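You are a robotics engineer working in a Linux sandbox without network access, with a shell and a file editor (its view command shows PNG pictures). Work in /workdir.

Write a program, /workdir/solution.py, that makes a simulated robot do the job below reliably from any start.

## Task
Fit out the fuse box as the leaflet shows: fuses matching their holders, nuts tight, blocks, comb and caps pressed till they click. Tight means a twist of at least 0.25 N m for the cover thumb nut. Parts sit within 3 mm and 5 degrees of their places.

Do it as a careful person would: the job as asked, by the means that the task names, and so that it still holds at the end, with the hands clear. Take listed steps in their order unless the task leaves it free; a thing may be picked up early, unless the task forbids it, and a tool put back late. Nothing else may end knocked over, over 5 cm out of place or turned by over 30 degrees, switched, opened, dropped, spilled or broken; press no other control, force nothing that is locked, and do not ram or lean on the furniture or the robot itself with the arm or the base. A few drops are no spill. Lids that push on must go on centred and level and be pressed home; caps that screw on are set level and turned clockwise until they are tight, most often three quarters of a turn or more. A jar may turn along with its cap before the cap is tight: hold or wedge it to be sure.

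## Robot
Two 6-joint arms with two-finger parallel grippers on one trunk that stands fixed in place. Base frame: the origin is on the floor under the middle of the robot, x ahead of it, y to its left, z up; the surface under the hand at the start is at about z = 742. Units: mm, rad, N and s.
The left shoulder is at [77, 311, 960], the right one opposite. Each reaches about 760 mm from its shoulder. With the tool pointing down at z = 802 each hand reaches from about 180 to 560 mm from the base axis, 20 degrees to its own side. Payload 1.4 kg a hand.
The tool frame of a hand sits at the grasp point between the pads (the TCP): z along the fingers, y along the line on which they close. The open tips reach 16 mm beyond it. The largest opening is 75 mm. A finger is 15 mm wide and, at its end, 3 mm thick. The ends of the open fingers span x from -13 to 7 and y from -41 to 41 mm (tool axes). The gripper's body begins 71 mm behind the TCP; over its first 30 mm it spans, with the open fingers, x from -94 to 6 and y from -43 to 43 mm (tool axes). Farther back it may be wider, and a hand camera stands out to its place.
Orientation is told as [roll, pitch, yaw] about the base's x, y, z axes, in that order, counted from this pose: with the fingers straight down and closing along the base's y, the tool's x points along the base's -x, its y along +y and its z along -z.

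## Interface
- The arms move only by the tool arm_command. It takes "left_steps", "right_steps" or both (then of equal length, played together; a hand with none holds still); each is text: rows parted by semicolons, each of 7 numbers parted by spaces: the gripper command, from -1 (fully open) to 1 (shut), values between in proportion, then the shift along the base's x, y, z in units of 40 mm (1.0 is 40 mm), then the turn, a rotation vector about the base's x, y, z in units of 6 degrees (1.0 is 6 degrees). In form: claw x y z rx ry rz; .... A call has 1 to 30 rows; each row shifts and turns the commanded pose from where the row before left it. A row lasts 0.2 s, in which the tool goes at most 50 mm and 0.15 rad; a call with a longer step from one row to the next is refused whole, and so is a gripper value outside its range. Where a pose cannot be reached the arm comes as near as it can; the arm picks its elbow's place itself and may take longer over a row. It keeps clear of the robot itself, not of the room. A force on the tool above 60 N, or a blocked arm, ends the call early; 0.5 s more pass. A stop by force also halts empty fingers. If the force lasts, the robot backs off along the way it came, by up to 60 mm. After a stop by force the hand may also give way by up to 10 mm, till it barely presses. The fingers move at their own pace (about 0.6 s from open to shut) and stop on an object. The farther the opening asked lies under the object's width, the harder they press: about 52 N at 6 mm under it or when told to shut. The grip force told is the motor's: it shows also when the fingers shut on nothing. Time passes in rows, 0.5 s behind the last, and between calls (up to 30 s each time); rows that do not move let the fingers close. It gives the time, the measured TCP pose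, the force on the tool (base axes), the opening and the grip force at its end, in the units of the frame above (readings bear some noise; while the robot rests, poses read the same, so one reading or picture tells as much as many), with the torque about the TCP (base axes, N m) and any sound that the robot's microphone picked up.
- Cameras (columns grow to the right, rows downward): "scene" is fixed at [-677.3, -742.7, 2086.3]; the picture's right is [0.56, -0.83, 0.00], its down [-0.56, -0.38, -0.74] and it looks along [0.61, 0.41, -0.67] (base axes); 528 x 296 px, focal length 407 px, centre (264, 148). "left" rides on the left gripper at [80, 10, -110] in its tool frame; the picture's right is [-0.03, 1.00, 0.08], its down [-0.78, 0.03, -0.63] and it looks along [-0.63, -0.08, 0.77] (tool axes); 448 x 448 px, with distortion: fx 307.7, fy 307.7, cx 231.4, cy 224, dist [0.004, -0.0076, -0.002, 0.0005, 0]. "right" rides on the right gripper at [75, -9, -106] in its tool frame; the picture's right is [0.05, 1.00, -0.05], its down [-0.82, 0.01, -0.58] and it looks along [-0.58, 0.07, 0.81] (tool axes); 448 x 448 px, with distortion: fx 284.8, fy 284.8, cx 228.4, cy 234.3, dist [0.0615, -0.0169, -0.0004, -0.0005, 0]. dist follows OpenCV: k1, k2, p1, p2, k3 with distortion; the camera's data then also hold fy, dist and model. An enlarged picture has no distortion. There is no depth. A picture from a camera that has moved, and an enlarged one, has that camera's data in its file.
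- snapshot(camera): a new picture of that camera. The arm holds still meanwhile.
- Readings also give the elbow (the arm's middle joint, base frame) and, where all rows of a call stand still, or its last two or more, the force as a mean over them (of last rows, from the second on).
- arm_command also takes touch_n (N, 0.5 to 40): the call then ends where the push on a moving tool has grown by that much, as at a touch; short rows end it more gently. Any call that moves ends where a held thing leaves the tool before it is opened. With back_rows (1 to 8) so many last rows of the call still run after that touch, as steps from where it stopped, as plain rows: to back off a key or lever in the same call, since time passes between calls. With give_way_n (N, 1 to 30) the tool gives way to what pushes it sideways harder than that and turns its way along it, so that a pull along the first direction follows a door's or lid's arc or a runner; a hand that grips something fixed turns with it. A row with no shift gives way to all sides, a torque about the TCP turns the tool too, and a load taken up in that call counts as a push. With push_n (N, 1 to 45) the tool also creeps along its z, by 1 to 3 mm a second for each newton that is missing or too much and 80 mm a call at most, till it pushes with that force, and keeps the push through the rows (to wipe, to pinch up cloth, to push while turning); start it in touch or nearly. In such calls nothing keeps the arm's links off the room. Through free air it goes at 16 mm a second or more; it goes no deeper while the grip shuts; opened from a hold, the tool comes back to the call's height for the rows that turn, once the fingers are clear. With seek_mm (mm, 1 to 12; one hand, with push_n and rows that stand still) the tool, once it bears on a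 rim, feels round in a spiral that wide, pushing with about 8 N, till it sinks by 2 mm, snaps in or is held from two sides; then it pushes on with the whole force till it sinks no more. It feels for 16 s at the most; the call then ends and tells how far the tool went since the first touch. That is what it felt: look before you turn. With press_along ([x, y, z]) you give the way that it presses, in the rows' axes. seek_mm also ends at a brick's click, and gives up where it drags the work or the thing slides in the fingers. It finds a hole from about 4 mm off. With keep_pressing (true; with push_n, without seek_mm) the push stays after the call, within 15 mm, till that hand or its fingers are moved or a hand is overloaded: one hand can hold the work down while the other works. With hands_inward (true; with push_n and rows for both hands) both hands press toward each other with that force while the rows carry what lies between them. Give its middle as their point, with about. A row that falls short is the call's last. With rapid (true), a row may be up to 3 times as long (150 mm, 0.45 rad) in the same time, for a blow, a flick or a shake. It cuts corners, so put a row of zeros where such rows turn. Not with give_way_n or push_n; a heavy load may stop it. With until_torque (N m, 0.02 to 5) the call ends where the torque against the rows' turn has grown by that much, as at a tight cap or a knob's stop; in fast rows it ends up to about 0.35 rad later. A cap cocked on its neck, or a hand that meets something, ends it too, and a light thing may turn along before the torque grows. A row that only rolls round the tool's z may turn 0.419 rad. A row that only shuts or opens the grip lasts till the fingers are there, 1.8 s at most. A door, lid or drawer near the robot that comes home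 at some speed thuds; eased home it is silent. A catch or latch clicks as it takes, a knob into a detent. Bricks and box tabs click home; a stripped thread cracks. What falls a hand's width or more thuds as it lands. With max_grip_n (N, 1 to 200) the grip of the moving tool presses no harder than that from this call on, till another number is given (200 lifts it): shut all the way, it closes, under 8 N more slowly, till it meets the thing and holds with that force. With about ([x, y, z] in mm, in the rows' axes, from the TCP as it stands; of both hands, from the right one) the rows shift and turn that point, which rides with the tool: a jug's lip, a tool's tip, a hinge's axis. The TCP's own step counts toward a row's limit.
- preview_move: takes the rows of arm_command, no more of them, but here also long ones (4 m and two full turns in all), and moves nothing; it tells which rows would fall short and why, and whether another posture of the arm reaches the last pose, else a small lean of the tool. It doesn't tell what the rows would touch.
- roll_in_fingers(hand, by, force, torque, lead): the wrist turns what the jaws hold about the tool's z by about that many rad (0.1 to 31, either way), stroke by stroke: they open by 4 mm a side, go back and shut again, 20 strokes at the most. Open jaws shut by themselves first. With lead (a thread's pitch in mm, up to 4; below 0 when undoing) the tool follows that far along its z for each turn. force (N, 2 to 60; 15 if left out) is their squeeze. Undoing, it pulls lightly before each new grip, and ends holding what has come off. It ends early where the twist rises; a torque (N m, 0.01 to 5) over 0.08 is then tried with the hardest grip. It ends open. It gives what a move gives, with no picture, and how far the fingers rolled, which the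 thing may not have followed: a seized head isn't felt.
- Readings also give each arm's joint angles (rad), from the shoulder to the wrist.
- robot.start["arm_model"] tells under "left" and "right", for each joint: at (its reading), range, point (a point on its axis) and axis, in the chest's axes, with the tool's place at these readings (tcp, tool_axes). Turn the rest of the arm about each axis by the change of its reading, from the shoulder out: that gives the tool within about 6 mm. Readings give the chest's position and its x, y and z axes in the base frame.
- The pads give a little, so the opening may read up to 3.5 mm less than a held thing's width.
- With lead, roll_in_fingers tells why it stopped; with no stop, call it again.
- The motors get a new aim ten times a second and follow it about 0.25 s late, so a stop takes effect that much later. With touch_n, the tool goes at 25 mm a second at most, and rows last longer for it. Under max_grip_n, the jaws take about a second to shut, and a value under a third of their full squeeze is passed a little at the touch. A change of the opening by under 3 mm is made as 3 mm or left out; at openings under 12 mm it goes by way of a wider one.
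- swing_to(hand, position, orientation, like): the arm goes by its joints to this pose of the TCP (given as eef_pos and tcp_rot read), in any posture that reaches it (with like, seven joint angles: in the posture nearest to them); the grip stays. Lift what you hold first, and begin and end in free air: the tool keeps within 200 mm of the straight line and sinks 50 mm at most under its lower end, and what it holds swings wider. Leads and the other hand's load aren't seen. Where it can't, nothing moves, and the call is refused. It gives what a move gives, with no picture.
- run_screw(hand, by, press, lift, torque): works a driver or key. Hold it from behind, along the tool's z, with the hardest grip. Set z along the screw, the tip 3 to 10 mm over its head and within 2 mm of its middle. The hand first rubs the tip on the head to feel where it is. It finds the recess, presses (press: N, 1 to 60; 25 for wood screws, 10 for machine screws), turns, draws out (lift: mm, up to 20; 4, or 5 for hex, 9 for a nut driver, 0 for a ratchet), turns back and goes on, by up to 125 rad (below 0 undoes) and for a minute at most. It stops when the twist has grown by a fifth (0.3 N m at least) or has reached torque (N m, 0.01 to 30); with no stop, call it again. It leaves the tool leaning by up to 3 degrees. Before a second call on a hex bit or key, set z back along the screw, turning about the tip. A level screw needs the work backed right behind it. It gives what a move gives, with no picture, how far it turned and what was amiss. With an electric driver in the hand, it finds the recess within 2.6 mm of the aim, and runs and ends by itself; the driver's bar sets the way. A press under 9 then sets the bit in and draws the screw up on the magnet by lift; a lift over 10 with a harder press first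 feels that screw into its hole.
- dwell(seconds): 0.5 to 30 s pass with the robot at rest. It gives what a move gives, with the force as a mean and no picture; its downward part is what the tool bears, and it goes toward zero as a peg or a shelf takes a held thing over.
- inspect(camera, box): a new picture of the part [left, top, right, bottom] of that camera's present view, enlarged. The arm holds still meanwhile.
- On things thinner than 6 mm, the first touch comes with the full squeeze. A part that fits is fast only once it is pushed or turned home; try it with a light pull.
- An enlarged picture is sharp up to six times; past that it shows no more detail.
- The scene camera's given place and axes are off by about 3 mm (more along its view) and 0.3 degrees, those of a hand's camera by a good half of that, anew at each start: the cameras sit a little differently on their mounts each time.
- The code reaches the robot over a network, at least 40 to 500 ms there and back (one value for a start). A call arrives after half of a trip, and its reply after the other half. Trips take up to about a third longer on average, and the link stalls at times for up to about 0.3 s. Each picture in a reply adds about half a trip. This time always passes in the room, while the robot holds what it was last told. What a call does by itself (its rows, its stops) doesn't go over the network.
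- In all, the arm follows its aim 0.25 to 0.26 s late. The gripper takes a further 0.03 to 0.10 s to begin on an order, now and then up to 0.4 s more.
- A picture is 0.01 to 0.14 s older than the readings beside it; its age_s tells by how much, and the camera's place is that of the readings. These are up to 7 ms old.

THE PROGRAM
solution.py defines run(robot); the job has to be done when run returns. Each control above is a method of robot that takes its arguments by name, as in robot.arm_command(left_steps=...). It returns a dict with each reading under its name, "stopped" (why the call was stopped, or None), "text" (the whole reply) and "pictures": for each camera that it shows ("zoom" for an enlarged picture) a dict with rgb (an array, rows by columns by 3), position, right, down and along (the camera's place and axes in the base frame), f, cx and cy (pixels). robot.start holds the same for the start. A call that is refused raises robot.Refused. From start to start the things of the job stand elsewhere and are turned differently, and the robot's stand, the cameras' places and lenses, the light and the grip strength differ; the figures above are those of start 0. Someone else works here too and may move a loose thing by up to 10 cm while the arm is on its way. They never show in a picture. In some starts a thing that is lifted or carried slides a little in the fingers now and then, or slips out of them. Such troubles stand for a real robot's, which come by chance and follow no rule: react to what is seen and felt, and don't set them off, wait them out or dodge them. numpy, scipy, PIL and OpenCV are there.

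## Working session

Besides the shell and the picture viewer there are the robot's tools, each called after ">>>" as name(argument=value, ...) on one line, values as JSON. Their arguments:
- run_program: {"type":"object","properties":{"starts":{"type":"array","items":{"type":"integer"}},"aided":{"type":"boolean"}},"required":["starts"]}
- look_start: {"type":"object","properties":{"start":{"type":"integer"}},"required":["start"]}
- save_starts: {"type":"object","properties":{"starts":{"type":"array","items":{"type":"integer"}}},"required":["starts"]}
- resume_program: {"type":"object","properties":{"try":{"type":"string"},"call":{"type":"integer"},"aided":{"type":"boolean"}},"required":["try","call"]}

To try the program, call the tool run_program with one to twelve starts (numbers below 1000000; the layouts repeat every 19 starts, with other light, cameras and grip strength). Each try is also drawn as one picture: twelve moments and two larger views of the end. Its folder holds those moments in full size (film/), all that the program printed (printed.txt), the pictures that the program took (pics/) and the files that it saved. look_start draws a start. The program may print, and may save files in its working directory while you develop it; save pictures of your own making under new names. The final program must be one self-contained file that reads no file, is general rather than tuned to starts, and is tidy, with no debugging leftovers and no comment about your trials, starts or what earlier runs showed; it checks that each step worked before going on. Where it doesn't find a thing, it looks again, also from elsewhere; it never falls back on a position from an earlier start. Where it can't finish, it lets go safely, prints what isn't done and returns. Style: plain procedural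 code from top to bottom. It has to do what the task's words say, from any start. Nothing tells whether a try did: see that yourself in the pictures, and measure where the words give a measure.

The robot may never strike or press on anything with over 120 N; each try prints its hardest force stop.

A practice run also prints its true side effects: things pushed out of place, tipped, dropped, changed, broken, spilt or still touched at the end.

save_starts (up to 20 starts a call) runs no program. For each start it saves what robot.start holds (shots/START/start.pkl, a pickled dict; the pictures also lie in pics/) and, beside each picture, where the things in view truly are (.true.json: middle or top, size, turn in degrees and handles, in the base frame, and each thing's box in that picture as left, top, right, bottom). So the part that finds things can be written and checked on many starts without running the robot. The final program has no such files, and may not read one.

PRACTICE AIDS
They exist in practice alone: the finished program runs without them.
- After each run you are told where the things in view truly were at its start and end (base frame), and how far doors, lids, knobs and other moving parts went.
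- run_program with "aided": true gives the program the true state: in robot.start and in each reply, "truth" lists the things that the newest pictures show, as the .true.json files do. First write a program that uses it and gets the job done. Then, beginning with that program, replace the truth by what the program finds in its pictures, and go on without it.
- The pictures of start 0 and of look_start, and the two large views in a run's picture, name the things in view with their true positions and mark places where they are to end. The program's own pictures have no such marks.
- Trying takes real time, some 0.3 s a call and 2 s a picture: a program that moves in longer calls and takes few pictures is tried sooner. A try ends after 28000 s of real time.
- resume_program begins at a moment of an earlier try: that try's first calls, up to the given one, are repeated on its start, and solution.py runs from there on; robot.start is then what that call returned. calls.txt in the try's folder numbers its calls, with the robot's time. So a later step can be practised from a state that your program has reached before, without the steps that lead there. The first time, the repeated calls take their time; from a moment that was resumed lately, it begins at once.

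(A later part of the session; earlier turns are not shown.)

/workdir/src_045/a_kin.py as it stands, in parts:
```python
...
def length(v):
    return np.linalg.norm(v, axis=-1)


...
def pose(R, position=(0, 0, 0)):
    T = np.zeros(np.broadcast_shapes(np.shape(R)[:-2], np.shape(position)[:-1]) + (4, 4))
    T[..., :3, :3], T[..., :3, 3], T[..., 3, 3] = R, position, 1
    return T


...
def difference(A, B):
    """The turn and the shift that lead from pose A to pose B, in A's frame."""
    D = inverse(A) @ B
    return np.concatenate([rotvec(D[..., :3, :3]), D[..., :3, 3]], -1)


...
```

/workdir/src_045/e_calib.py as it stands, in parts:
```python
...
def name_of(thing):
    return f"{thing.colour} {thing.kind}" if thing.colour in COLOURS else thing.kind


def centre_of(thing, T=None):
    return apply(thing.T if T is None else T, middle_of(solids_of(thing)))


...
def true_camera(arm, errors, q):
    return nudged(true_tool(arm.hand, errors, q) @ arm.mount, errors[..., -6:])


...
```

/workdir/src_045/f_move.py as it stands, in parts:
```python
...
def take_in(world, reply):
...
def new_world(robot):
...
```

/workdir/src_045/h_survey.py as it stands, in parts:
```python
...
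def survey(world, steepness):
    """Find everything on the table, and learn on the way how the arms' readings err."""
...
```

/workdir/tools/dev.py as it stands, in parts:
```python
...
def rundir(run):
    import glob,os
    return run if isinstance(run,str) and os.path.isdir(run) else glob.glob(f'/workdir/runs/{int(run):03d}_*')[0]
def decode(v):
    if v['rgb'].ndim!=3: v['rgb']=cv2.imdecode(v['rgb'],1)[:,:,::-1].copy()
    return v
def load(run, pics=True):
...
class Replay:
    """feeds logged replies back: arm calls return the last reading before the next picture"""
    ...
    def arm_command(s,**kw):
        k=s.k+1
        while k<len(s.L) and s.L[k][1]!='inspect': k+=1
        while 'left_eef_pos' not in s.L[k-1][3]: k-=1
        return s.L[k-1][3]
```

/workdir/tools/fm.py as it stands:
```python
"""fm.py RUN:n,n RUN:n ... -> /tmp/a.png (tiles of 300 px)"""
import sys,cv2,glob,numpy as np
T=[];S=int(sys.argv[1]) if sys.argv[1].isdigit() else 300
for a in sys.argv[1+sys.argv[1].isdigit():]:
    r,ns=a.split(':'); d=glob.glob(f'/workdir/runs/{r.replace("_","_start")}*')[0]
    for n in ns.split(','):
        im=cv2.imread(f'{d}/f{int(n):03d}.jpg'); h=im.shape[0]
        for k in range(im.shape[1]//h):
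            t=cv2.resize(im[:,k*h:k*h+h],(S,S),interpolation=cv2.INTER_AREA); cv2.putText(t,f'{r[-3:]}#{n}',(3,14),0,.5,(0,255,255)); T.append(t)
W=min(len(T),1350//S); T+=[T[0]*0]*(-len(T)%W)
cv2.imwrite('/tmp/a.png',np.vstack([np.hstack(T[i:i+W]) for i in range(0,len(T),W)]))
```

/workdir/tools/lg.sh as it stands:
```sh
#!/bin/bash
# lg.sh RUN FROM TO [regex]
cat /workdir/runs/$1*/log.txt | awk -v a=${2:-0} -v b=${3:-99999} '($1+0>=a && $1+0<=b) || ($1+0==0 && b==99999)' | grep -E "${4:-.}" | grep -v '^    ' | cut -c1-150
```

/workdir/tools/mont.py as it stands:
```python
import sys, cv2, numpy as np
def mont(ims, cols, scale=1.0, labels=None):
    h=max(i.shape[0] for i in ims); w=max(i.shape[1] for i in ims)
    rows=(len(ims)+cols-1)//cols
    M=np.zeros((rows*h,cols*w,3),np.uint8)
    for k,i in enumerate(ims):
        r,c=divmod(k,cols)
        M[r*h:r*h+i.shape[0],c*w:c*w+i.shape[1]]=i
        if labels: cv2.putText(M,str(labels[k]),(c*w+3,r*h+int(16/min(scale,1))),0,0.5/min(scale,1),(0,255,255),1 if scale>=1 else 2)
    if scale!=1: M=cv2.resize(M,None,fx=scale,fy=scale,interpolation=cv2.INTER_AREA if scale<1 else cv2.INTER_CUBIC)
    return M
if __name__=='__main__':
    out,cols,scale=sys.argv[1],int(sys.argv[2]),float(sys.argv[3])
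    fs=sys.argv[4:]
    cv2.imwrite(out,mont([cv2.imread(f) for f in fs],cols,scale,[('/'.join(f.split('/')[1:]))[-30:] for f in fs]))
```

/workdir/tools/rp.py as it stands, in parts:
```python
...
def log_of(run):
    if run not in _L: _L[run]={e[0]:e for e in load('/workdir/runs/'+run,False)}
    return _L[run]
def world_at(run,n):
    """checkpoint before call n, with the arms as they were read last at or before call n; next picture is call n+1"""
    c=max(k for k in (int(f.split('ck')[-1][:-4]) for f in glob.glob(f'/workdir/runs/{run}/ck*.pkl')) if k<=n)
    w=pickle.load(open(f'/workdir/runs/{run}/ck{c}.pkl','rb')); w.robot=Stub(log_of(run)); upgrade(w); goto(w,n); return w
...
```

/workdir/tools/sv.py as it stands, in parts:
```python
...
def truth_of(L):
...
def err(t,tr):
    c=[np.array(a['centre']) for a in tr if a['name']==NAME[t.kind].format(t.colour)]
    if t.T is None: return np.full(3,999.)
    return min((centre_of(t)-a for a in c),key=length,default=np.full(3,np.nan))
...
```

```bash
cd /workdir && head -60 runs/045_start292/log.txt | cut -c1-200; ls runs/045_start292 | grep -v jpg | head -30; cat tools/rp.py
```

```text
122  misfit 48 [0.7 4.0] 
122  misfit 43 [1.0 2.8] 
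122  calibrated 929.6 738.7 
122  misfit 42 [0.9 1.8] 
122  calibrated 938.4 728.7 
124 cove examine .87 [592 -315 750] [-0.1 3.9 -2.3] .76 flat #1
124 cove ends .82 .00 
124 rack .85 .87 [634 297 738] 
127 bhold examine .80 [507 375 740] [4.2 -3.2 -1.9] .74 flat #2
129 rhold examine .87 [489 211 754] [0.9 0.6 -0.1] .79 flat #3
129 rhold label 2.9 89.8 1.0 
131 ghold examine .81 [322 328 739] [2.8 -2.9 -0.2] .69 flat #4
131 ghold label 3.0 86.7 1.0 
133 yhold examine .91 [489 279 755] [1.5 1.1 -1.1] .85 flat #5
133 yhold label 2.1 67.9 1.0 
135 isol examine .83 [332 61 746] [0.2 0.0 -0.2] .67 flat #6
135 isol label 5.7 52.6 1.0 
137 comb examine .74 [720 195 733] [4.0 1.9 -0.7] .48 flat #7
137 comb ends .55 .17 
139 bfuse examine .87 [412 331 746] [0.7 1.5 0.1] .69 flat #8
141 rfuse examine .90 [562 511 747] [-0.7 1.5 -0.5] .70 flat #9
143 gfuse examine .71 [701 116 746] [-2.6 0.3 0.0] .44 flat #10
145 yfuse examine .96 [726 60 746] [-4.7 0.8 0.1] .74 flat #11
148 cap examine .83 [253 -396 738] [0.4 -0.6 -0.3] .16 flat #12
150 cap examine .87 [426 -302 739] [-0.3 3.6 -1.1] .63 flat #13
152 cap examine .91 [497 -460 739] [-1.1 3.4 -0.8] .64 flat #14
155 cap examine .09 [185 301 739] [-0.2 1.0 0.0] .01 flat #15
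158 cap examine .93 [358 -84 739] [-0.1 0.5 -0.6] .71 flat #16
161 cap examine .27 [334 93 739] [-1.5 -15.8 -0.1] .00 flat #17
164 nut examine .65 [490 -397 735] [-0.4 6.4 -0.3] .53 flat #18
166 nut examine .71 [342 -350 735] [-1.9 5.4 -0.3] .61 flat #19
174 cap examine .13 [832 127 739] [-1.8 2.4 -0.1] .00 flat #20
176 cap examine .20 [598 90 739] [-4.2 3.7 -0.1] .00 flat #21
178 cap examine .12 [716 152 739] [0.9 0.1 0.0] .00 flat #22
180 cap examine .15 [832 127 739] [-2.4 3.3 -0.1] .00 flat #23
182 cap examine .24 [830 131 737] [0.4 1.6 -0.1] .00 flat #24
184 cap examine .20 [598 91 737] [-0.4 0.7 -0.0] .00 flat #25
190 cap examine .32 [720 231 739] [-18.4 -2.4 -0.0] .00 flat #26
192 cap examine .14 [780 125 739] [-2.3 0.2 -0.1] .00 flat #27
194 cap examine .15 [598 92 739] [0.2 0.0 0.0] .00 flat #28
196 cap examine .30 [633 78 737] [-1.2 4.8 -0.0] .00 flat #29
198 cap examine .16 [598 92 739] [0.1 0.6 0.0] .00 flat #30
200 cap examine .15 [629 79 737] [-0.8 2.3 -0.0] .00 flat #31
208 cap examine .10 [780 125 739] [-2.1 -1.8 -0.0] .00 flat #32
210 cap examine .16 [599 91 738] [-1.4 3.4 -0.1] .00 flat #33
212 cap examine .11 [780 125 739] [0.5 -0.5 0.0] .00 flat #34
219 cap examine .03 [626 168 739] [-2.6 1.5 -0.1] .00 flat #35
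221 cap examine .12 [553 85 739] [0.4 0.7 0.0] .00 flat #36
223 cap examine .22 [631 187 739] [-8.3 -1.1 -0.2] .00 flat #37
226 cap examine .12 [596 -301 737] [-0.4 3.6 -0.0] .00 flat #38
228 cap examine .10 [595 -296 739] [-2.6 -2.2 -0.0] .00 flat #39
230 cap examine .08 [596 -297 739] [-3.6 -0.6 -0.1] .00 flat #40
238 cap examine .02 [563 -158 739] [0.7 0.8 0.0] .00 flat #41
241 cap examine .08 [603 199 739] [-0.5 -4.4 -0.0] .00 flat #42
244 cap examine .11 [596 -301 737] [-0.2 2.8 0.0] .00 flat #43
246 cap examine .28 [561 -166 737] [0.4 0.0 0.0] .00 flat #44
248 cap examine .27 [563 -158 739] [-18.4 0.7 -0.0] .00 flat #45
255 cap examine .12 [603 199 739] [-3.3 -3.8 -0.1] .00 flat #46
258 cap examine .04 [656 -180 739] [5.4 5.1 0.1] .00 flat #47
261 cap examine .13 [603 199 739] [-7.0 -2.9 -0.2] .00 flat #48
calls.txt
ck1007.pkl
ck1168.pkl
ck1189.pkl
ck1193.pkl
ck1407.pkl
ck1560.pkl
ck1734.pkl
ck1881.pkl
ck2091.pkl
ck531.pkl
ck576.pkl
ck606.pkl
ck611.pkl
ck623.pkl
ck636.pkl
ck665.pkl
ck688.pkl
ck855.pkl
film
film.png
log.pkl
log.txt
pics
printed.txt
solution.py
from sv import *
import lib,glob
class Stub:
    class Refused(Exception): pass
    def __init__(s,L): s.L=L; s.n=0
    def inspect(s,**kw):
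        s.n+=1; assert s.L[s.n][1]=='inspect',(s.n,s.L[s.n][1])
        return {'pictures':{'zoom':decode(dict(s.L[s.n][3]['pictures']['zoom']))}}
_L={}
def log_of(run):
    if run not in _L: _L[run]={e[0]:e for e in load('/workdir/runs/'+run,False)}
    return _L[run]
def world_at(run,n):
    """checkpoint before call n, with the arms as they were read last at or before call n; next picture is call n+1"""
    c=max(k for k in (int(f.split('ck')[-1][:-4]) for f in glob.glob(f'/workdir/runs/{run}/ck*.pkl')) if k<=n)
    w=pickle.load(open(f'/workdir/runs/{run}/ck{c}.pkl','rb')); w.robot=Stub(log_of(run)); upgrade(w); goto(w,n); return w
def goto(w,n):
    L=w.robot.L; w.robot.n=n
    while 'left_eef_pos' not in L[n][3]: n-=1
    o=LOG[0]; LOG[0]=open(os.devnull,'w'); take_in(w,L[n][3]); LOG[0]=o
def view_at(w,n):
    goto(w,n-1); return picture(w,w.arms[HANDS.index(w.robot.L[n][2]['camera'])])
def truth_at(L,n):
    while 'truth' not in L[n][3]: n-=1
    t=L[n][3]['truth']; return t['things'] if isinstance(t,dict) else t
def thing(w,kind,colour=None): return [t for t in w.things if t.kind==kind and (colour is None or t.colour==colour)][0]
```

```bash
cd /workdir && tools/lg.sh 045_start292 262 560 '.' | grep -vE 'cap examine \.[0-3]' | head -40; python3 tools/fm.py 300 045_292:12,13; for n in 286 287 288 289 290 294 296 297 298 302 303; do echo $n $(grep -E "misfit|calibrated" runs/045_start$n/log.txt | cut -d' ' -f1,3- | tr '\n' ' ' | sed 's/misfit//g; s/calibrated/C/g'); done
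```

```text
386 cap examine .44 [439 -284 739] [-9.5 -17.7 -0.1] .00 flat #87
437 cap examine .81 [636 79 737] [-2.0 1.8 -1.1] .00 free #104
494 cap examine .82 [254 -403 739] [-2.0 0.4 0.1] .36 flat #121
494 box ('blue', 'red', 'green', 'yellow') [88, 104, 165] 
531  misfit 107 [1.0 2.4] 
531  calibrated 938.6 723.6 
531  misfit 115 [1.1 2.1] 
531  calibrated 938.2 733.2 
531 cap LEG right .07 table .00 17.6 [355 -72] 
536 cap examine .92 [355 -72 743] [0.5 0.1 -0.3] .75 flat #122
545 cap closed 16.8 17.6 [-0.2 -0.1 -0.1 -0.0 0.4 0.5] 
547 cap in hand .96 [0.4 -0.1 0.1 0.3 -0.1 0.2] #123
549 cap in hand .94 [0.1 0.1 0.2 -0.0 0.0 -0.0] #124
556 cap examine .89 [379 -400 743] [0.3 0.5 -0.1] .69 flat #125
556 box SLIDE -58.8 ('right', array([ 0.08, -0.03, -1.  ])) 
286 122 54 [1.0 5.0] 122 63 [1.1 2.5] 122 C 1071.7 735.4 122 64 [1.1 2.5] 122 C 1072.3 735.5 199 187 [1.1 2.2] 199 C 1071.9 731.7 199 185 [1.1 2.2] 199 C 1071.6 731.7
287 122 55 [0.8 1.4] 122 58 [1.1 2.2] 122 C 1005.9 739.4 122 58 [1.0 2.1] 122 C 1006.3 739.2 197 170 [1.1 2.5] 197 C 1009.2 735.7 197 170 [1.1 2.3] 197 C 1009.2 733.2
288 122 57 [0.7 1.5] 122 65 [1.0 1.8] 122 C 1022.9 739.2 122 65 [1.0 1.9] 122 C 1023.0 739.1 197 200 [1.0 2.1] 197 C 1022.3 737.2 197 198 [1.0 2.1] 197 C 1022.5 737.0
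289 122 55 [0.8 2.0] 122 58 [1.0 1.8] 122 C 957.9 737.5 122 58 [1.0 1.8] 122 C 956.8 737.7 199 164 [0.9 1.9] 199 C 957.3 738.9 199 164 [0.9 1.9] 199 C 957.3 738.8
290 122 63 [0.9 1.6] 122 69 [0.9 1.9] 122 C 980.7 740.3 122 69 [1.0 1.9] 122 C 980.2 740.5 195 181 [1.0 2.1] 195 C 983.4 738.5 195 181 [1.1 2.0] 195 C 982.9 738.5
294 122 72 [1.2 3.3] 122 67 [1.0 2.3] 122 C 1047.3 740.2 122 67 [1.0 2.3] 122 C 1047.3 740.3 197 174 [1.1 2.3] 197 C 1047.8 738.8 197 174 [1.1 2.3] 197 C 1047.8 738.8
296 122 44 [0.8 2.6] 122 47 [0.9 2.0] 122 C 943.9 748.3 122 47 [1.0 2.3] 122 C 942.7 748.9 195 135 [1.1 2.3] 195 C 940.9 753.7 195 142 [1.2 2.5] 195 C 939.5 752.5
297 122 47 [0.9 1.8] 122 76 [1.0 2.0] 122 C 1027.6 733.2 122 76 [1.0 2.0] 122 C 1027.0 733.4 201 200 [1.0 2.0] 201 C 1026.1 733.6 201 203 [1.0 2.0] 201 C 1027.5 731.7
298 122 59 [0.7 1.7] 122 60 [0.9 2.0] 122 C 974.3 746.1 122 61 [1.0 2.1] 122 C 973.9 746.6 197 163 [1.0 2.0] 197 C 973.4 744.5 197 163 [1.0 2.0] 197 C 973.8 744.3
302 122 60 [1.1 2.1] 122 66 [1.0 2.1] 122 C 941.7 738.8 122 66 [1.0 2.1] 122 C 938.7 739.8 197 163 [1.0 2.1] 197 C 940.6 739.6 197 169 [1.1 2.2] 197 C 940.2 740.3
303 122 76 [1.0 2.2] 122 72 [0.8 2.2] 122 C 959.4 730.3 122 73 [0.8 2.3] 122 C 957.6 730.8 205 187 [1.1 2.3] 205 C 956.1 730.4 205 189 [1.1 2.3] 205 C 955.8 731.1
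```

View /tmp/a.png

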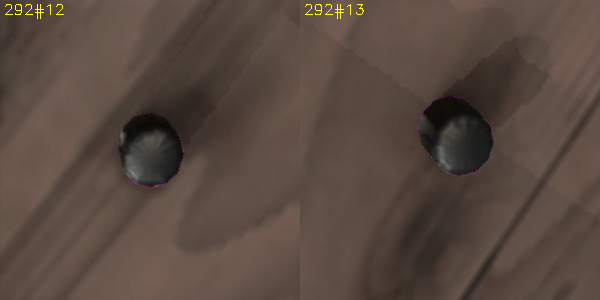

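```bash
cd /workdir && cat tools/sv.py tools/lib.py tools/t_rail.py; ls tools
```

```text
from lib import *
import time,pickle,os
MIX=float(os.environ.get('MIX',0))
STARTS=(1,2,3,4,5,6,7,8,9,29,11,12)
def truth_of(L):
    out=[]
    for e in L:
        t=e[3].get('truth',[]); t=t['things'] if isinstance(t,dict) else t
        for a in t:
            old=[b for b in out if b['name']==a['name'] and (np.linalg.norm(np.subtract(a['centre'],b['centre']))<10 or not('cap' in a['name'] or 'nut' in a['name']))]
            for b in old: out.remove(b)
            out.append(a)
    return out
def survey_views(s):
    L=load(f'/workdir/runs/008_start{s}'); r=L[0][3]
    arms={h:Record(hand=h,errors=np.zeros(39),mount=inverse(read_pose(r,h))@campose(r['pictures'][h])) for h in HANDS}
    views=[]
    for n,name,kw,r in L:
        if 'left_eef_pos' in r: last=r
        if name=='inspect':
            p=r['pictures']['zoom']; a=arms[kw['camera']]; C=campose(p)
            views.append(Record(image=cv2.GaussianBlur(p['rgb'],(0,0),.7),f=p['f'],centre=np.array([p['cx'],p['cy']])-.5,camera=C,arm=a,q=(1-MIX)*arm_joints(a.hand,C@inverse(a.mount))[0]+MIX*read_joints(last,a.hand),riders=[(gripper_shape(75),inverse(a.mount))]))
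    for a in arms.values():
        px=np.concatenate([v.image[::4,::4].reshape(-1,3) for v in views if v.arm is a]); px=px[px.max(1)<245]; px=px[px.min(1)>np.percentile(px.min(1),92)]
        a.gains=1/np.median(px/px.mean(1,keepdims=True),0).astype(np.float32)
    for v in views: v.tints=tint_map(v)
    return arms,views,truth_of(L)
PAL=np.array([(70,50,40),(255,255,255),(130,130,140),(0,0,0),(0,0,255),(255,0,0),(0,200,0),(255,255,0),(255,120,0),(220,170,120),(90,0,90)],np.uint8)[:,::-1]
def bgr(v): return np.ascontiguousarray(v.image[:,:,::-1].clip(0,255).astype(np.uint8))
def draw(view,bodies,z=1):
    im=cv2.resize(bgr(view),None,fx=z,fy=z,interpolation=cv2.INTER_CUBIC); B=[(s,inverse(view.camera)@T) for s,T in bodies]
    for i,(s,T) in enumerate(B):
        e=edge_samples(view,s,T,B[:i]+B[i+1:]+view.riders,3)
        for u in e.at: cv2.circle(im,tuple(((u+.5)*z-.5).round().astype(int)),0 if z<2 else 1,(255,0,255),-1)
    return im
NAME={'box':'fuse box base','cover':'fuse box cover','rack':'fuse rack','isolator':'isolator block','holder':'{} fuse holder','fuse':'{} cartridge fuse','comb':'busbar comb','cap':'fuse cap','nut':'cover thumb nut','leaflet':'leaflet'}
def err(t,tr):
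    c=[np.array(a['centre']) for a in tr if a['name']==NAME[t.kind].format(t.colour)]
    if t.T is None: return np.full(3,999.)
    return min((centre_of(t)-a for a in c),key=length,default=np.full(3,np.nan))
def surveyed(d,tints=False):
    w,looks=pickle.load(open(d+'/survey.pkl','rb'))
    for v in itertools.chain(*looks):
        v.image=cv2.imdecode(v.image,1)
        if tints: v.tints=tint_map(v)
    return w,looks
def stage1(d):
    """world and looks after the first calibration (cached)"""
    import lib; from dev import Replay
    f=d+'/stage1.pkl'
    if not os.path.exists(f):
        class Stop(Exception): pass
        def stop(world,views,thorough): raise Stop(views)
        old=lib.find_in,lib.look_from; lib.find_in=stop; lib.look_from=lambda w,*a,**k:take_in(w,w.robot.arm_command()); w=new_world(Replay(d)); LOG[0]=open(os.devnull,'w')
        try: survey(w)
        except Stop as e: views=e.args[0]
        lib.find_in,lib.look_from=old; w.robot=None; LOG[0]=_sys.stdout
        for v in views: v.image=cv2.imencode('.jpg',v.image,[cv2.IMWRITE_JPEG_QUALITY,98,cv2.IMWRITE_JPEG_SAMPLING_FACTOR,cv2.IMWRITE_JPEG_SAMPLING_FACTOR_444])[1]; v.tints=None
        pickle.dump((w,views),open(f,'wb'))
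    w,views=pickle.load(open(f,'rb'))
    for v in views: v.image=cv2.imdecode(v.image,1)
    return w,with_tints(views)
import sys as _sys
def aligned(w,tr):
    """errors of the things after the best rigid match to the truth"""
    th=[t for t in w.things if t.T is not None and t.kind not in('leaflet','rack') and length(err(t,tr))<35]; A=np.array([centre_of(t) for t in th]); B=A-[err(t,tr) for t in th]
    R=Rotation.align_vectors(B-B.mean(0),A-A.mean(0))[0]; return th,R.apply(A-A.mean(0))-(B-B.mean(0)),pose(R.as_matrix(),B.mean(0))@shift(-A.mean(0))
import glob as _g, sys as _s
_s.path[:0]=['/workdir/tools']
for _f in sorted(_g.glob('/workdir/src/*.py')): exec(compile(open(_f).read(),_f,'exec'))
from dev import load, decode, rundir
from mont import mont
np.set_printoptions(precision=2,suppress=True,linewidth=170)
def campose(p):
    u,_,vt=np.linalg.svd(np.stack([p['right'],p['down'],p['along']],1)); return pose(u@vt,p['position'])
import time as _time
def _fmt(x):
    if isinstance(x,(float,np.floating)): return f'{x:.2f}'.replace('0.','.',1) if abs(x)<1 else f'{x:.1f}'
    if isinstance(x,np.ndarray): return '['+' '.join(f'{v:.0f}' if abs(v)>30 else f'{v:.1f}' for v in x.ravel())+']'
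    return str(x)
PICS=[None]
def log(thing,*a,draw=None):
    tag=''
    if draw is not None and PICS[0] is not None:
        views,solids,T=draw; ims=[]
        for v in views:
            im=np.ascontiguousarray(v.image[:,:,::-1]); C=inverse(v.camera); e=edge_samples(v,solids,C@T,v.riders+[(s,C@P) for s,P in getattr(v,'hiding',[])],6)
            for u in e.at: im[int(round(u[1])),int(round(u[0]))]=(255,0,255)
            ims.append(im)
        PICS[0]+=1; tag=f'#{PICS[0]}'; cv2.imwrite(f'f{PICS[0]:03d}.jpg',np.hstack(ims),[cv2.IMWRITE_JPEG_QUALITY,92,cv2.IMWRITE_JPEG_SAMPLING_FACTOR,cv2.IMWRITE_JPEG_SAMPLING_FACTOR_444])
    print(getattr(ROBOT[0],'n',''), '' if thing is None else (thing.colour[0] if isinstance(thing.colour,str) else '')+thing.kind[:4],*map(_fmt,a),tag,file=LOG[0],flush=True)
LOG=[_s.stdout]; ROBOT=[None]
def log_reply(r):
    ex=[k for k in r['text'].split('\n') if k.strip() and not k.startswith(('left_','right_','chest','time')) and 'joints allow' not in k and 'stops so far' not in k]
    if ex: log(None,'>>',*ex)
def checkpoint(w):
    import pickle
    w.n=w.robot.n; pickle.dump(Record(**{**vars(w),'robot':None}),open(f'ck{w.n}.pkl','wb'))
NT=[0]
def log_trouble(e):
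    NT[0]+=1
    if NT[0]>11: raise SystemExit('too many troubles')
    import traceback
    log(None,'TROUBLE',e,'@',*[f.name for f in traceback.extract_tb(e.__traceback__)[1:]])
def upgrade(w):
    for a in w.arms:
        if len(a.errors)==39: a.errors=np.delete(a.errors,[24,25,26])
    return w
_up=upgrade
def upgrade(w):
    _up(w)
    for t in w.things: t.turns=getattr(t,'turns',0)
    if not hasattr(w,'seating'):
        w.seating=None
        for t in w.things: t.grips_tried=[]; t.fast=False; t.last_seen=np.zeros(3)
    return w
_NAME={'box':'fuse box base','cover':'fuse box cover','isolator':'isolator block','holder':'{} fuse holder','fuse':'{} cartridge fuse','comb':'busbar comb','cap':'fuse cap','nut':'cover thumb nut'}
def true_off(w,t,seat):
    tr=vars(w.robot).get('truth') or []
    b=[a for a in tr if a['name']=='fuse box base']; c=[a for a in tr if a['name']==_NAME[t.kind].format(t.colour)]
    if not b or not c: return 'T?'
    want=centre_of(t,w.box.T@seat)-centre_of(w.box)
    a=min(c,key=lambda a:length(np.subtract(a['centre'],b[0]['centre'])-want))
    return 'T'+_fmt((np.subtract(a['centre'],b[0]['centre'])-want)@w.box.T[:3,:3])+str(a.get('tilt'))
import sys,glob
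sys.path.insert(0,'/workdir/tools')
from rp import *
import lib; from dev import Replay
cv2.setNumThreads(1)
np.set_printoptions(precision=2,suppress=True,linewidth=200)
class Stop(Exception): pass
ofr=lib.fit_along_rail
def fr(views,box,T,others,spread,holes):
    if len(views)==1: return ofr(views,box,T,others,spread,holes)
    r=[fit_edges(views, solids_of(box), T @ shift(20 * k * box.size * EX), others, spread, (5, 2)) for k in range(-holes,holes+1)]
    print((100*np.array([f.support for f in r])).astype(int),end=' ')
    return max(r,key=lambda f:f.support)
lib.fit_along_rail=fr
def stop(*a): raise Stop
lib.leaflet_search=stop; lib.look_from=lambda w,*a,**k:take_in(w,w.robot.arm_command())
for d in sys.argv[1:]:
    print(d[5:17],end=' ')
    try:
        w=new_world(Replay(d)); LOG[0]=open(os.devnull,'w')
        c=min(int(f.split('ck')[-1][:-4]) for f in glob.glob(d+'/ck*.pkl')); w0=pickle.load(open(f'{d}/ck{c}.pkl','rb'))
        try: survey(w,0)
        except Stop: pass
        print((w.box.T[:3,3]-w0.box.T[:3,3]).round(),round(w.size-w0.size,3),flush=True)
    except Exception as e: print('skip',repr(e)[:40])
__pycache__
ba.py
blackds.py
build.py
calls.py
dev.py
dev_solution.py
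dry.py
dry_rest.py
ed.py
ex.py
exstat.py
fm.py
held.py
kin1.py
lg.sh
lib.py
mkw.py
mont.py
mst2.py
mstat.py
off.py
plan_view.py
pshapes.py
rp.py
slim.py
survey0.py
sv.py
t_cal.py
t_cal2.py
t_find.py
t_lag.py
t_meas.py
t_rail.py
t_seat.py
x1.py
```

```bash
cd /workdir && cat src/c_fit.py | sed -n 60,175p; grep -n "ERROR_SPREAD" -A22 src/a_kin.py | head -70
```

```text
    lengths = np.linalg.norm(pixels[:, 1] - pixels[:, 0], axis=1)
    counts = np.where(shows, np.minimum(lengths / spacing + 0.7, 400), 0).astype(int)
    line = np.repeat(np.arange(len(edges)), counts)
    share = (np.arange(len(line)) - np.repeat(np.cumsum(counts) - counts, counts) + 0.5) / counts[line]
    points = edges[line, 0] + share[:, None] * (edges[line, 1] - edges[line, 0])
    seen = apply(T, points)
    at = project(view, seen)
    inside = ((at > 3) & (at < np.array(view.image.shape[1::-1]) - 4)).all(1)
    line, share, points, seen, at = line[inside], share[inside], points[inside], seen[inside], at[inside]
    across = unit(pixels[line, 1] - pixels[line, 0])[:, ::-1] * (1, -1)
    sides = np.concatenate([at + k * across for k in (-1.2, 1.2, -5, 5)])
    depth, owner, paint, normal = cast(rays_of(view, sides), [(solids, T)] + others)
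    colour = shaded(view, paint, normal).reshape(4, -1, 3)
    depth, owner, normal = depth.reshape(4, -1), owner.reshape(4, -1), normal.reshape(4, -1, 3)
    before = (seen[:, 2] - depth) / (1 + 4 * seen[:, 2] / view.f)
    hidden = (before[:2] > 1).any(0) | ((before > 3) & (owner > 0)).any(0)
    change, one_paint = colour[1] - colour[0], np.equal(*paint.reshape(4, -1, 3)[:2]).all(1)
    crease = ((normal[0] * normal[1]).sum(1) < 0.5) & (np.abs(before[:2]) < 1).any(0)
    keep = ~hidden & (owner[:2] == 0).any(0) & (crease | (np.abs(change).max(1) > 25))
    return Record(points=points[keep], at=at[keep], across=across[keep], change=change[keep],
                  line=line[keep], share=share[keep], trust=trust[line[keep]], one_paint=one_paint[keep])


def edge_strength(gradient, change):
    """How well colour gradients agree with the expected changes; weak expectations take either sign."""
    size = np.linalg.norm(gradient, axis=-1)
    along = np.maximum((gradient * unit(change)).sum(-1), 0)
    return np.where(np.abs(change).max(-1) > 45, along * along / np.maximum(size, 1e-6), 0.7 * size)


def edge_matches(view, samples, reach):
    """Search across each edge sample, up to reach pixels, for the edge in the picture."""
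    steps = np.arange(-reach - 2, reach + 3, dtype=float)
    grid = (samples.at[:, None] + steps[:, None] * samples.across[:, None]).astype(np.float32)
    profile = cv2.remap(view.image, grid[..., 0], grid[..., 1], cv2.INTER_LINEAR, borderMode=cv2.BORDER_REPLICATE)
    pooled, count = profile.astype(np.float32), np.ones(len(profile))
    for k in (1, 2):
        same = samples.line[k:] == samples.line[:-k]
        pooled[k:] += profile[:-k] * same[:, None, None]
        pooled[:-k] += profile[k:] * same[:, None, None]
        count[k:] += same
        count[:-k] += same
    pooled /= count[:, None, None]
    strength = edge_strength(pooled[:, 2:] - pooled[:, :-2], samples.change[:, None])
    peak = (strength[:, 1:-1] >= strength[:, :-2]) & (strength[:, 1:-1] > strength[:, 2:])
    contrast = strength[:, 1:-1] / (pooled[:, 2:-2].mean(2) + 25)
    best = (peak * np.sqrt(contrast) * np.exp(-0.7 * (steps[2:-2] / reach) ** 2)).argmax(1)
    rows = np.arange(len(best))
    a, b, c = (strength[rows, best + k] for k in range(3))
    offset = steps[best + 2] + np.clip(0.5 * (a - c) / np.minimum(a - 2 * b + c, -1e-6), -0.5, 0.5)
    samples.quality = peak[rows, best] * np.clip((contrast[rows, best] - 0.05) / 0.2, 0, 1)
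    samples.found = (samples.at * samples.across).sum(1) + offset
    return samples


def edge_equations(view, samples, T):
    """Pixel errors of matched edges, and their slopes for a turn and a shift of the body in its own frame."""
    seen = apply(T, samples.points)
    errors = (project(view, seen) * samples.across).sum(1) - samples.found
    outward = -(seen[:, :2] * samples.across).sum(1, keepdims=True) / seen[:, 2:]
    slope = (np.concatenate([samples.across, outward], 1) * view.f / seen[:, 2:]) @ T[:3, :3]
    return errors, np.concatenate([np.cross(samples.points, slope), slope], 1)


def all_round(samples):
    """The share of the edges that agree with the picture, on the worse four of a body's eight sides."""
    sides = (np.arctan2(*(samples.at - (samples.at.min(0) + samples.at.max(0)) / 2).T) // (45 * DEG)).astype(int) % 8
    return np.sort(np.bincount(sides, samples.agreeing, 8) / (np.bincount(sides, samples.trust, 8) + 1))[:4].mean()


def fit_edges(views, solids, T, others, spread, reaches, frame=np.eye(4)):
    """Lay a body's edges onto those in the views, searching within these reaches (mm) in turn.

    Spread is how far the pose T may be off: in degrees about the frame's axes, and in mm along them."""
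    axes = np.kron(np.diag([1 / DEG, 1]), frame[:3, :3].T @ T[:3, :3])
    start, prior = T, axes.T @ np.diag(np.array(spread, float) ** -2) @ axes
    for reach in reaches:
        matches = []
        for view in views:
            to_camera = inverse(view.camera)
            hiding = [(s, to_camera @ P) for s, P in others] + view.riders
            samples = edge_samples(view, solids, to_camera @ T, hiding)
            if len(samples.at) > 5:
                samples.scale = view.f / apply(to_camera @ T, samples.points)[:, 2].mean()
                samples.reach = int(np.clip(reach * samples.scale, 2, 30))
                matches.append((view, edge_matches(view, samples, samples.reach)))
        if not matches:
            return Record(T=start, information=prior, support=0.0, seen=0.0, all_round=0.0)
        for narrowing in (1, 2, 4, 4):
            information, gradient = prior.copy(), prior @ difference(start, T)
            for view, samples in matches:
                errors, slopes = edge_equations(view, samples, inverse(view.camera) @ T)
                weights = samples.quality * samples.trust
                samples.agreeing = weights * np.exp(-0.5 * (errors / (0.8 + 0.25 * samples.scale)) ** 2)
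                doubt = (0.5 + (0.15 * samples.scale) ** 2) * (1 + 0.6 * samples.scale) * np.where(samples.one_paint, 2 * reach, 1)
                weights = weights / doubt / (1 + (errors * narrowing / samples.reach) ** 2)
                information += slopes.T @ (slopes * weights[:, None])
                gradient += slopes.T @ (weights * errors)
            T = nudged(T, -np.linalg.solve(information, gradient))
    agreeing, trust, seen = np.sum([(s.agreeing.sum(), s.trust.sum(), 5 * len(s.at) / s.scale) for _, s in matches], 0)
    return Record(T=T, information=information, support=agreeing / trust, seen=seen, all_round=all_round(matches[0][1]))


def fit_widely(views, solids, T, others, spread, reaches, frame=np.eye(4), enough=0.55):
    """Like fit_edges; but while the picture gives too little support, it starts anew from poses off to all sides."""
    best = fit_edges(views, solids, T, others, spread, reaches, frame)
    steps = np.diag(3 * np.multiply(spread, np.repeat([DEG, 1], 3))) @ np.kron(np.eye(2), frame[:3, :3].T @ T[:3, :3])
    for step, sign in itertools.product(steps[np.greater(spread, 0.5)], (1, -1)):
        if best.support < enough:
            fit = fit_edges(views, solids, nudged(T, sign * step), others, spread, reaches, frame)
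            best = fit if fit.support > best.support + 0.08 else best
    return best
101:ERROR_SPREAD = np.concatenate([
102-    np.array([0.5, 0.5, 0.5, 2.5, 2.5, 2.5]) * DEG, np.full(6, 0.4 * DEG),
103-    np.array([0.01, 0.05, 0.05, 0.5, 0.5, 0.5]) * DEG, np.full(6, 0.1 * DEG),
104-    np.repeat([1.0 * DEG, 12.0], 3), np.repeat([0.2 * DEG, 1.8], 3)])
105-
106-
107-def arm_base(hand):
108-    return np.array([60.0, 300.0 * SIDE[hand], 960.1])
109-
110-
111-def read_pose(reply, hand):
112-    turn = Rotation.from_euler("xyz", reply[hand + "_tcp_rot"]).as_matrix()
113-    return pose(turn @ TOOL_DOWN, reply[hand + "_eef_pos"])
114-
115-
116-def arm_chain(hand, q):
117-    """The tool's pose, and a point and the axis of each joint."""
118-    heading = rot(EZ, q[..., 0])
119-    out, across = heading[..., 0], heading[..., 1]
120-    points = [arm_base(hand) + 0 * out, arm_base(hand) + SHOULDER_OUT * out]
121-    pitch = np.cumsum(q[..., 1:4], -1) - (0, ELBOW_BEND, 0)
122-    for k, link in enumerate((UPPER_ARM, FOREARM, WRIST_LINK)):
123-        points.append(points[-1] + link * (np.sin(pitch[..., k, None]) * out + np.cos(pitch[..., k, None]) * EZ))
```

```bash
cd /workdir && cat > /tmp/t2.py <<'E'
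import sys,glob
sys.path.insert(0,'/workdir/tools')
from rp import *
import lib; from dev import Replay
np.set_printoptions(precision=1,suppress=True,linewidth=200)
class Stop(Exception): pass
def stop(*a): raise Stop
lib.leaflet_search=stop; lib.look_from=lambda w,*a,**k:take_in(w,w.robot.arm_command())
oc=lib.calibrate
def cal(w,S):
    oc(w,S)
    print('table',w.table_z,w.size)
    for a in w.arms:
        print(a.hand,'E',a.errors[-12:-6]/(DEG,DEG,DEG,1,1,1))
        for t in w.things:
            own=[s for s in S if s.view.arm is a and s.thing is t]
            if own:
                offs=[difference(true_camera(a,a.errors,s.view.q)@pose(s.T[:3,:3],s.T[:3,3]*w.size),t.T)[3:] for s in own]
                print('   ',name_of(t),centre_of(t).round(),len(own),[int(length(o)) for o in offs])
lib.calibrate=cal
d=sys.argv[1]
w=new_world(Replay(d))
try: survey(w,0)
except Stop: pass
tr=truth_of(load(d,False)[:125])
for t in w.things:
    if t.T is not None: print(name_of(t),err(t,tr))
E
python3 /tmp/t2.py runs/045_start292
```

```text
  misfit 49 [0.7 2.4] 
table 734.5968284222366 0.9451
left E [-0.1 -0.7 -0.1  5.6 -0.8 -3.4]
    box [505. -37. 777.] 3 [16, 0, 4]
    blue holder [506. 356. 745.] 8 [0, 0, 2, 4, 2, 1, 12, 16]
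    red holder [481. 191. 760.] 8 [2, 2, 3, 3, 2, 1, 21, 24]
    green holder [319. 316. 745.] 4 [5, 1, 0, 1]
    yellow holder [484. 260. 760.] 6 [0, 0, 2, 4, 5, 16]
    isolator [503. 358. 751.] 2 [14, 6]
right E [-0.2 -0.1  0.7  9.1 -3.3 -2.4]
    box [505. -37. 777.] 6 [0, 0, 38, 20, 1, 7]
    cover [ 582. -307.  756.] 6 [0, 0, 0, 0, 26, 1]
    blue holder [506. 356. 745.] 1 [8]
    green holder [319. 316. 745.] 1 [8]
    yellow holder [484. 260. 760.] 2 [26, 18]
  misfit 47 [0.9 1.8] 
table 736.731324089225 0.9366
left E [ 0.1 -0.4 -0.1  5.7 -2.4 -2.1]
    box [503. -35. 779.] 7 [4, 2, 1, 4, 2, 0, 0]
    blue holder [504. 354. 747.] 3 [1, 1, 2]
    red holder [480. 190. 762.] 5 [2, 2, 1, 1, 3]
    green holder [319. 314. 747.] 5 [3, 1, 1, 0, 0]
    yellow holder [483. 258. 762.] 4 [1, 1, 2, 0]
    isolator [500. 355. 753.] 3 [11, 2, 2]
right E [-0.  -0.4  0.9  7.6 -1.8 -3.6]
    box [503. -35. 779.] 6 [7, 0, 5, 1, 3, 1]
    cover [ 579. -303.  758.] 10 [2, 0, 2, 1, 1, 0, 2, 1, 1, 1]
    red holder [480. 190. 762.] 1 [2]
    green holder [319. 314. 747.] 1 [2]
  calibrated 936.6 736.7 
  misfit 51 [1.0 1.9] 
table 737.229443439379 0.9359
left E [ 0.1 -0.4 -0.1  5.6 -3.1 -2.6]
    box [503. -35. 779.] 7 [4, 1, 1, 2, 4, 0, 0]
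    blue holder [504. 354. 747.] 4 [1, 0, 1, 0]
    red holder [480. 190. 763.] 5 [2, 0, 1, 1, 2]
    green holder [319. 314. 747.] 5 [3, 1, 1, 0, 0]
    yellow holder [482. 257. 763.] 4 [0, 1, 3, 2]
    isolator [500. 355. 754.] 4 [14, 11, 2, 3]
right E [-0.  -0.4  0.9  7.6 -1.8 -3.3]
    box [503. -35. 779.] 7 [8, 0, 5, 0, 1, 3, 1]
    cover [ 579. -303.  758.] 10 [2, 0, 2, 0, 1, 0, 2, 1, 1, 0]
    red holder [480. 190. 763.] 1 [0]
    green holder [319. 314. 747.] 1 [0]
    yellow holder [482. 257. 763.] 1 [0]
  calibrated 935.9 737.2 
box [nan nan nan]
```

```bash
cd /workdir && cat > /tmp/t3.py <<'E'
import sys,glob
sys.path.insert(0,'/workdir/tools')
from rp import *
np.set_printoptions(precision=1,suppress=True,linewidth=200)
run='045_start292'
w=world_at(run,531); L=log_of(run)
print([k for k in L[0][3] if 'tru' in k],[n for n in L if 'truth' in L[n][3]][:20])
tr=truth_of([L[n] for n in range(531)])
for t in w.things:
    if t.T is not None: print(name_of(t),centre_of(t),err(t,tr))
for a in w.arms: print(a.hand,(a.errors/ERROR_SPREAD))
E
python3 /tmp/t3.py
```

```text
['truth'] [0, 1, 2, 3, 4, 5, 6, 7, 8, 9, 10, 11, 12, 13, 14, 15, 16, 17, 18, 19]
box [504.2 -40.  775.1] [nan nan nan]
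leaflet [ 833.  -112.   863.7] [nan nan nan]
cover [ 586.7 -307.1  754.5] [ 4.7 -5.1 -2.5]
rack [633.8 296.6 737.9] [nan nan nan]
blue holder [510.  385.  743.3] [ 3.  31.  -2.7]
red holder [490.  220.2 758.6] [ 8.  30.2 -2.4]
green holder [325.3 339.6 743.3] [ 4.3 24.6 -2.7]
yellow holder [490.9 288.2 758.6] [ 5.9 30.2 -2.4]
isolator [331.1  71.9 749.9] [10.1 23.9 -2.1]
comb [720.5 202.8 737.9] [ 7.5 36.8 -2.1]
blue fuse [414.7 341.8 751. ] [ 3.7 27.8 -2. ]
red fuse [566.2 521.3 751. ] [-1.8 32.3 -2. ]
green fuse [699.9 122.8 751. ] [ 8.9 36.8 -2. ]
yellow fuse [723.   66.8 751. ] [10.  37.8 -2. ]
cap [ 421.  -291.6  743.1] [ 4.  -7.6 -1.9]
cap [ 489.7 -451.4  743.1] [ 8.7 -6.4 -1.9]
cap [355.4 -72.2 743.1] [-0.6 -9.2 -1.9]
cap [ 251.5 -402.6  738.5] [ 11.5 -24.6  -6.5]
nut [ 483.7 -386.6  739.9] [ 6.7 -6.6 -2.1]
nut [ 335.5 -338.6  739.9] [-141.5   41.4   -2.1]
left [ 0.6  0.8  0.3  0.5  0.1 -1.   0.1 -0.2 -0.3 -0.7 -0.9 -0.2  0.   0.6  0.3  0.9  0.4 -0.1  0.   0.2  0.1  0.   0.8 -0.5  0.1 -0.7  1.3  1.   1.3 -0.1 -0.1 -0.5 -0.3  0.2 -0.8 -0.5]
right [ 0.9 -0.2  0.6  0.5 -0.9 -0.8 -0.8 -0.5  0.1  0.4 -0.4  0.3  0.   1.3  1.   1.2  1.4  0.1  0.  -0.   0.1  0.2 -0.   0.5 -0.1 -0.7  1.8  1.  -1.4 -0.1 -0.5  0.7  0.5 -0.4  0.5  0.7]
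```

```bash
cd /workdir && cat tools/dev.py; ls runs/045_start292/pics | head -8; ls runs/045_start292/pics | wc -l; df -h /workdir | tail -1; ls runs | tr '\n' ' '
```

```text
import pickle, numpy as np, cv2, time
class Rec:
    """dev wrapper that logs every call"""
    def __init__(s, robot, name='log.pkl'):
        s.r=robot; s.start=robot.start; s.Refused=robot.Refused; s.f=open(name,'wb'); s.n=0
        s.put('start',{},robot.start)
    def put(s,name,kw,rep):
        d=dict(rep) if isinstance(rep,dict) else {'refused':str(rep)}
        if 'pictures' in d: d['pictures']={k:{a:(b if a!='rgb' else cv2.imencode('.jpg',b[:,:,::-1],[cv2.IMWRITE_JPEG_QUALITY,97,cv2.IMWRITE_JPEG_SAMPLING_FACTOR,cv2.IMWRITE_JPEG_SAMPLING_FACTOR_444])[1]) for a,b in v.items()} for k,v in d['pictures'].items()}
        if d.get('truth'): s.truth=d['truth']['things'] if isinstance(d['truth'],dict) else d['truth']
        d['wall']=time.time(); d['cpu']=time.process_time()
        pickle.dump((s.n,name,kw,d),s.f); s.f.flush()
    def __getattr__(s,name):
        fn=getattr(s.r,name)
        def call(**kw):
            s.n+=1
            if s.n>3000: raise SystemExit('too many calls')
            try: rep=fn(**kw)
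            except s.r.Refused as e:
                s.put(name,kw,e); raise
            s.put(name,kw,rep); return rep
        return call
def rundir(run):
    import glob,os
    return run if isinstance(run,str) and os.path.isdir(run) else glob.glob(f'/workdir/runs/{int(run):03d}_*')[0]
def decode(v):
    if v['rgb'].ndim!=3: v['rgb']=cv2.imdecode(v['rgb'],1)[:,:,::-1].copy()
    return v
def load(run, pics=True):
    out=[]
    with open(rundir(run)+'/log.pkl','rb') as f:
        while True:
            try: e=pickle.load(f)
            except (EOFError,pickle.UnpicklingError): break
            if pics:
                for k,v in e[3].get('pictures',{}).items(): decode(v)
            out.append(e)
    return out
class Replay:
    """feeds logged replies back: arm calls return the last reading before the next picture"""
    class Refused(Exception): pass
    def __init__(s,run,first=0): s.L=load(run,False); s.start=s.L[0][3]; s.k=first
    def inspect(s,**kw):
        s.k+=1
        while s.L[s.k][1]!='inspect': s.k+=1
        assert s.L[s.k][2]['camera']==kw['camera']
        return {'pictures':{'zoom':decode(dict(s.L[s.k][3]['pictures']['zoom']))}}
    def arm_command(s,**kw):
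        k=s.k+1
        while k<len(s.L) and s.L[k][1]!='inspect': k+=1
        while 'left_eef_pos' not in s.L[k-1][3]: k-=1
        return s.L[k-1][3]
000_left.json
000_left.png
000_right.json
000_right.png
000_scene.json
000_scene.png
004_zoom.json
004_zoom.png
1460
/dev/vda        252G   11G   72G  13% /
002_start1 003_start8 005_start19 006_start19 007_start10 008_start1 008_start11 008_start12 008_start2 008_start29 008_start3 008_start4 008_start5 008_start6 008_start7 008_start8 008_start9 009_start19 010_start19 011_start2 012_start2 013_start2 014_start2 015_start2 016_start2 016_start3 016_start5 017_start2 018_start2 019_start100 019_start101 020_start190 020_start191 020_start192 020_start193 020_start194 020_start195 020_start196 020_start197 020_start198 020_start199 021_start192 022_start192 023_start192 024_start192 025_start192 026_start192 027_start192 028_start192 029_start192 030_start192 031_start192 032_start192 033_start192 034_start192 035_start194 035_start195 035_start199 035_start200 035_start201 035_start202 036_start199 037_start201 038_start194 039_start191 039_start192 039_start197 039_start203 039_start204 039_start205 039_start206 039_start207 041_start209 041_start212 041_start213 041_start214 041_start218 041_start227 042_start237 042_start246 043_start228 043_start229 043_start230 043_start231 043_start232 043_start233 043_start234 043_start236 043_start240 043_start244 043_start245 043_start256 044_start266 044_start271 044_start272 044_start273 044_start274 044_start275 044_start276 044_start277 044_start279 044_start280 044_start281 044_start282 045_start286 045_start287 045_start288 045_start289 045_start290 045_start292 045_start294 045_start296 045_start297 045_start298 045_start302 045_start303 
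```

```bash
cd /workdir && ls runs/045_start292/pics | sed -n 7,16p; python3 - <<'E'
import re
s=open('/workdir/tools/dev.py').read()
s=s.replace("s.start=s.L[0][3]; s.k=first","s.start=s.L[0][3]; s.k=first; s.d=rundir(run)")
s=s.replace("""        return {'pictures':{'zoom':decode(dict(s.L[s.k][3]['pictures']['zoom']))}}
    def arm""","""        import os
        v=decode(dict(s.L[s.k][3]['pictures']['zoom'])); f=f'{s.d}/pics/{s.k:03d}_zoom.png'
        if os.path.exists(f):
            im=cv2.imread(f)[:,:,::-1].copy(); assert np.abs(im.astype(int)-v['rgb']).mean()<4,f; v['rgb']=im
        return {'pictures':{'zoom':v}}
    def arm""")
open('/workdir/tools/dev.py','w').write(s)
E
python3 /tmp/t2.py runs/045_start292
```

```text
004_zoom.json
004_zoom.png
005_zoom.json
005_zoom.png
006_zoom.json
006_zoom.png
008_zoom.json
008_zoom.png
009_zoom.json
009_zoom.pngTraceback (most recent call last):
  File "/tmp/t2.py", line 23, in <module>
    try: survey(w,0)
         ~~~~~~^^^^^
  File "/workdir/src/h_survey.py", line 181, in survey
    looks.append(overview(world, arm, spot, shoulder_side(arm, spot) + steepness * EZ, roll * SIDE[arm.hand] * DEG))
                 ~~~~~~~~^^^^^^^^^^^^^^^^^^^^^^^^^^^^^^^^^^^^^^^^^^^^^^^^^^^^^^^^^^^^^^^^^^^^^^^^^^^^^^^^^^^^^^^^^^
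  File "/workdir/src/h_survey.py", line 28, in overview
    return [picture(world, arm, box) for box in ((0, 0, 448, 448), (0, 0, 256, 256), (192, 0, 448, 256))]
            ~~~~~~~^^^^^^^^^^^^^^^^^
  File "/workdir/src/f_move.py", line 124, in picture
    reply = world.robot.inspect(camera=arm.hand, box=[int(v) for v in box])
  File "/workdir/tools/dev.py", line 50, in inspect
    im=cv2.imread(f)[:,:,::-1].copy(); assert np.abs(im.astype(int)-v['rgb']).mean()<4,f; v['rgb']=im
                                              ^^^^^^^^^^^^^^^^^^^^^^^^^^^^^^^^^^^^^^^^
AssertionError: runs/045_start292/pics/004_zoom.png
```

```bash
cd /workdir && sed -i 's/{s.k:03d}_zoom/{s.k+1:03d}_zoom/' tools/dev.py && python3 /tmp/t2.py runs/045_start292 2>&1 | tail -60
```

```text
Traceback (most recent call last):
  File "/tmp/t2.py", line 23, in <module>
    try: survey(w,0)
         ~~~~~~^^^^^
  File "/workdir/src/h_survey.py", line 181, in survey
    looks.append(overview(world, arm, spot, shoulder_side(arm, spot) + steepness * EZ, roll * SIDE[arm.hand] * DEG))
                 ~~~~~~~~^^^^^^^^^^^^^^^^^^^^^^^^^^^^^^^^^^^^^^^^^^^^^^^^^^^^^^^^^^^^^^^^^^^^^^^^^^^^^^^^^^^^^^^^^^
  File "/workdir/src/h_survey.py", line 28, in overview
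    return [picture(world, arm, box) for box in ((0, 0, 448, 448), (0, 0, 256, 256), (192, 0, 448, 256))]
            ~~~~~~~^^^^^^^^^^^^^^^^^
  File "/workdir/src/f_move.py", line 124, in picture
    reply = world.robot.inspect(camera=arm.hand, box=[int(v) for v in box])
  File "/workdir/tools/dev.py", line 50, in inspect
    im=cv2.imread(f)[:,:,::-1].copy(); assert np.abs(im.astype(int)-v['rgb']).mean()<4,f; v['rgb']=im
                                              ^^^^^^^^^^^^^^^^^^^^^^^^^^^^^^^^^^^^^^^^
AssertionError: runs/045_start292/pics/013_zoom.png
```

```bash
cd /workdir && python3 - <<'E'
s=open('/workdir/tools/dev.py').read()
s=s.replace("f=f'{s.d}/pics/{s.k+1:03d}_zoom.png'","f=s.files[sum(e[1]=='inspect' for e in s.L[:s.k])] if s.files else ''")
s=s.replace("s.d=rundir(run)","import glob; s.files=sorted(glob.glob(rundir(run)+'/pics/*_zoom.png'),key=lambda f:int(f.split('/')[-1].split('_')[0]))")
open('/workdir/tools/dev.py','w').write(s)
E
python3 /tmp/t2.py runs/045_start292 2>&1 | tail -60
```

```text
  misfit 48 [0.7 4.0] 
table 739.4346791190134 0.9355
left E [-0.2 -0.9  0.6 11.   9.3 -5.4]
    box [499. -49. 781.] 3 [1, 34, 5]
    blue holder [507. 372. 750.] 8 [0, 1, 1, 3, 1, 1, 13, 16]
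    red holder [486. 208. 765.] 8 [2, 2, 4, 4, 2, 1, 27, 22]
    green holder [323. 329. 750.] 4 [4, 1, 0, 1]
    yellow holder [487. 276. 765.] 6 [1, 0, 2, 5, 5, 14]
    isolator [325.  63. 756.] 1 [2]
right E [  1.    0.9   1.6   8.6 -19.9  -2.2]
    box [499. -49. 781.] 6 [0, 0, 18, 19, 2, 8]
    cover [ 582. -318.  761.] 6 [0, 0, 0, 0, 24, 2]
    blue holder [507. 372. 750.] 1 [38]
    green holder [323. 329. 750.] 1 [40]
    yellow holder [487. 276. 765.] 2 [59, 48]
  misfit 43 [1.0 2.8] 
table 738.729992492408 0.9296
left E [ 0.1 -0.7  1.8  9.8 -3.  -0.6]
    box [506. -49. 780.] 5 [2, 3, 1, 0, 1]
    blue holder [505. 371. 749.] 6 [1, 0, 2, 1, 1, 0]
    red holder [488. 208. 764.] 5 [2, 2, 0, 1, 3]
    green holder [323. 324. 749.] 5 [3, 1, 1, 0, 0]
    yellow holder [488. 275. 764.] 4 [1, 1, 2, 0]
    isolator [333.  59. 755.] 3 [1, 1, 2]
right E [  0.6  -0.1   2.   20.7 -22.4  -7. ]
    box [506. -49. 780.] 4 [11, 0, 0, 1]
    cover [ 590. -315.  760.] 8 [2, 2, 0, 0, 0, 2, 3, 2]
    isolator [333.  59. 755.] 1 [9]
  calibrated 929.6 738.7 
  misfit 42 [0.9 1.8] 
table 728.6597450773593 0.9384
left E [ 0.1 -0.6  1.7  8.5  0.7 -5.4]
    box [506. -49. 771.] 4 [2, 1, 0, 2]
    blue holder [507. 375. 739.] 6 [1, 0, 2, 1, 2, 0]
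    red holder [489. 210. 754.] 5 [3, 0, 1, 1, 1]
    green holder [322. 328. 739.] 5 [3, 1, 0, 0, 0]
    yellow holder [489. 278. 754.] 4 [1, 2, 3, 2]
    isolator [332.  60. 745.] 3 [0, 1, 1]
right E [ -0.   -0.9   2.4  24.1 -28.4 -15.6]
    box [506. -49. 771.] 5 [7, 0, 8, 1, 1]
    cover [ 592. -315.  750.] 8 [1, 3, 1, 0, 1, 0, 1, 2]
  calibrated 938.4 728.7 
box [nan nan nan]
```

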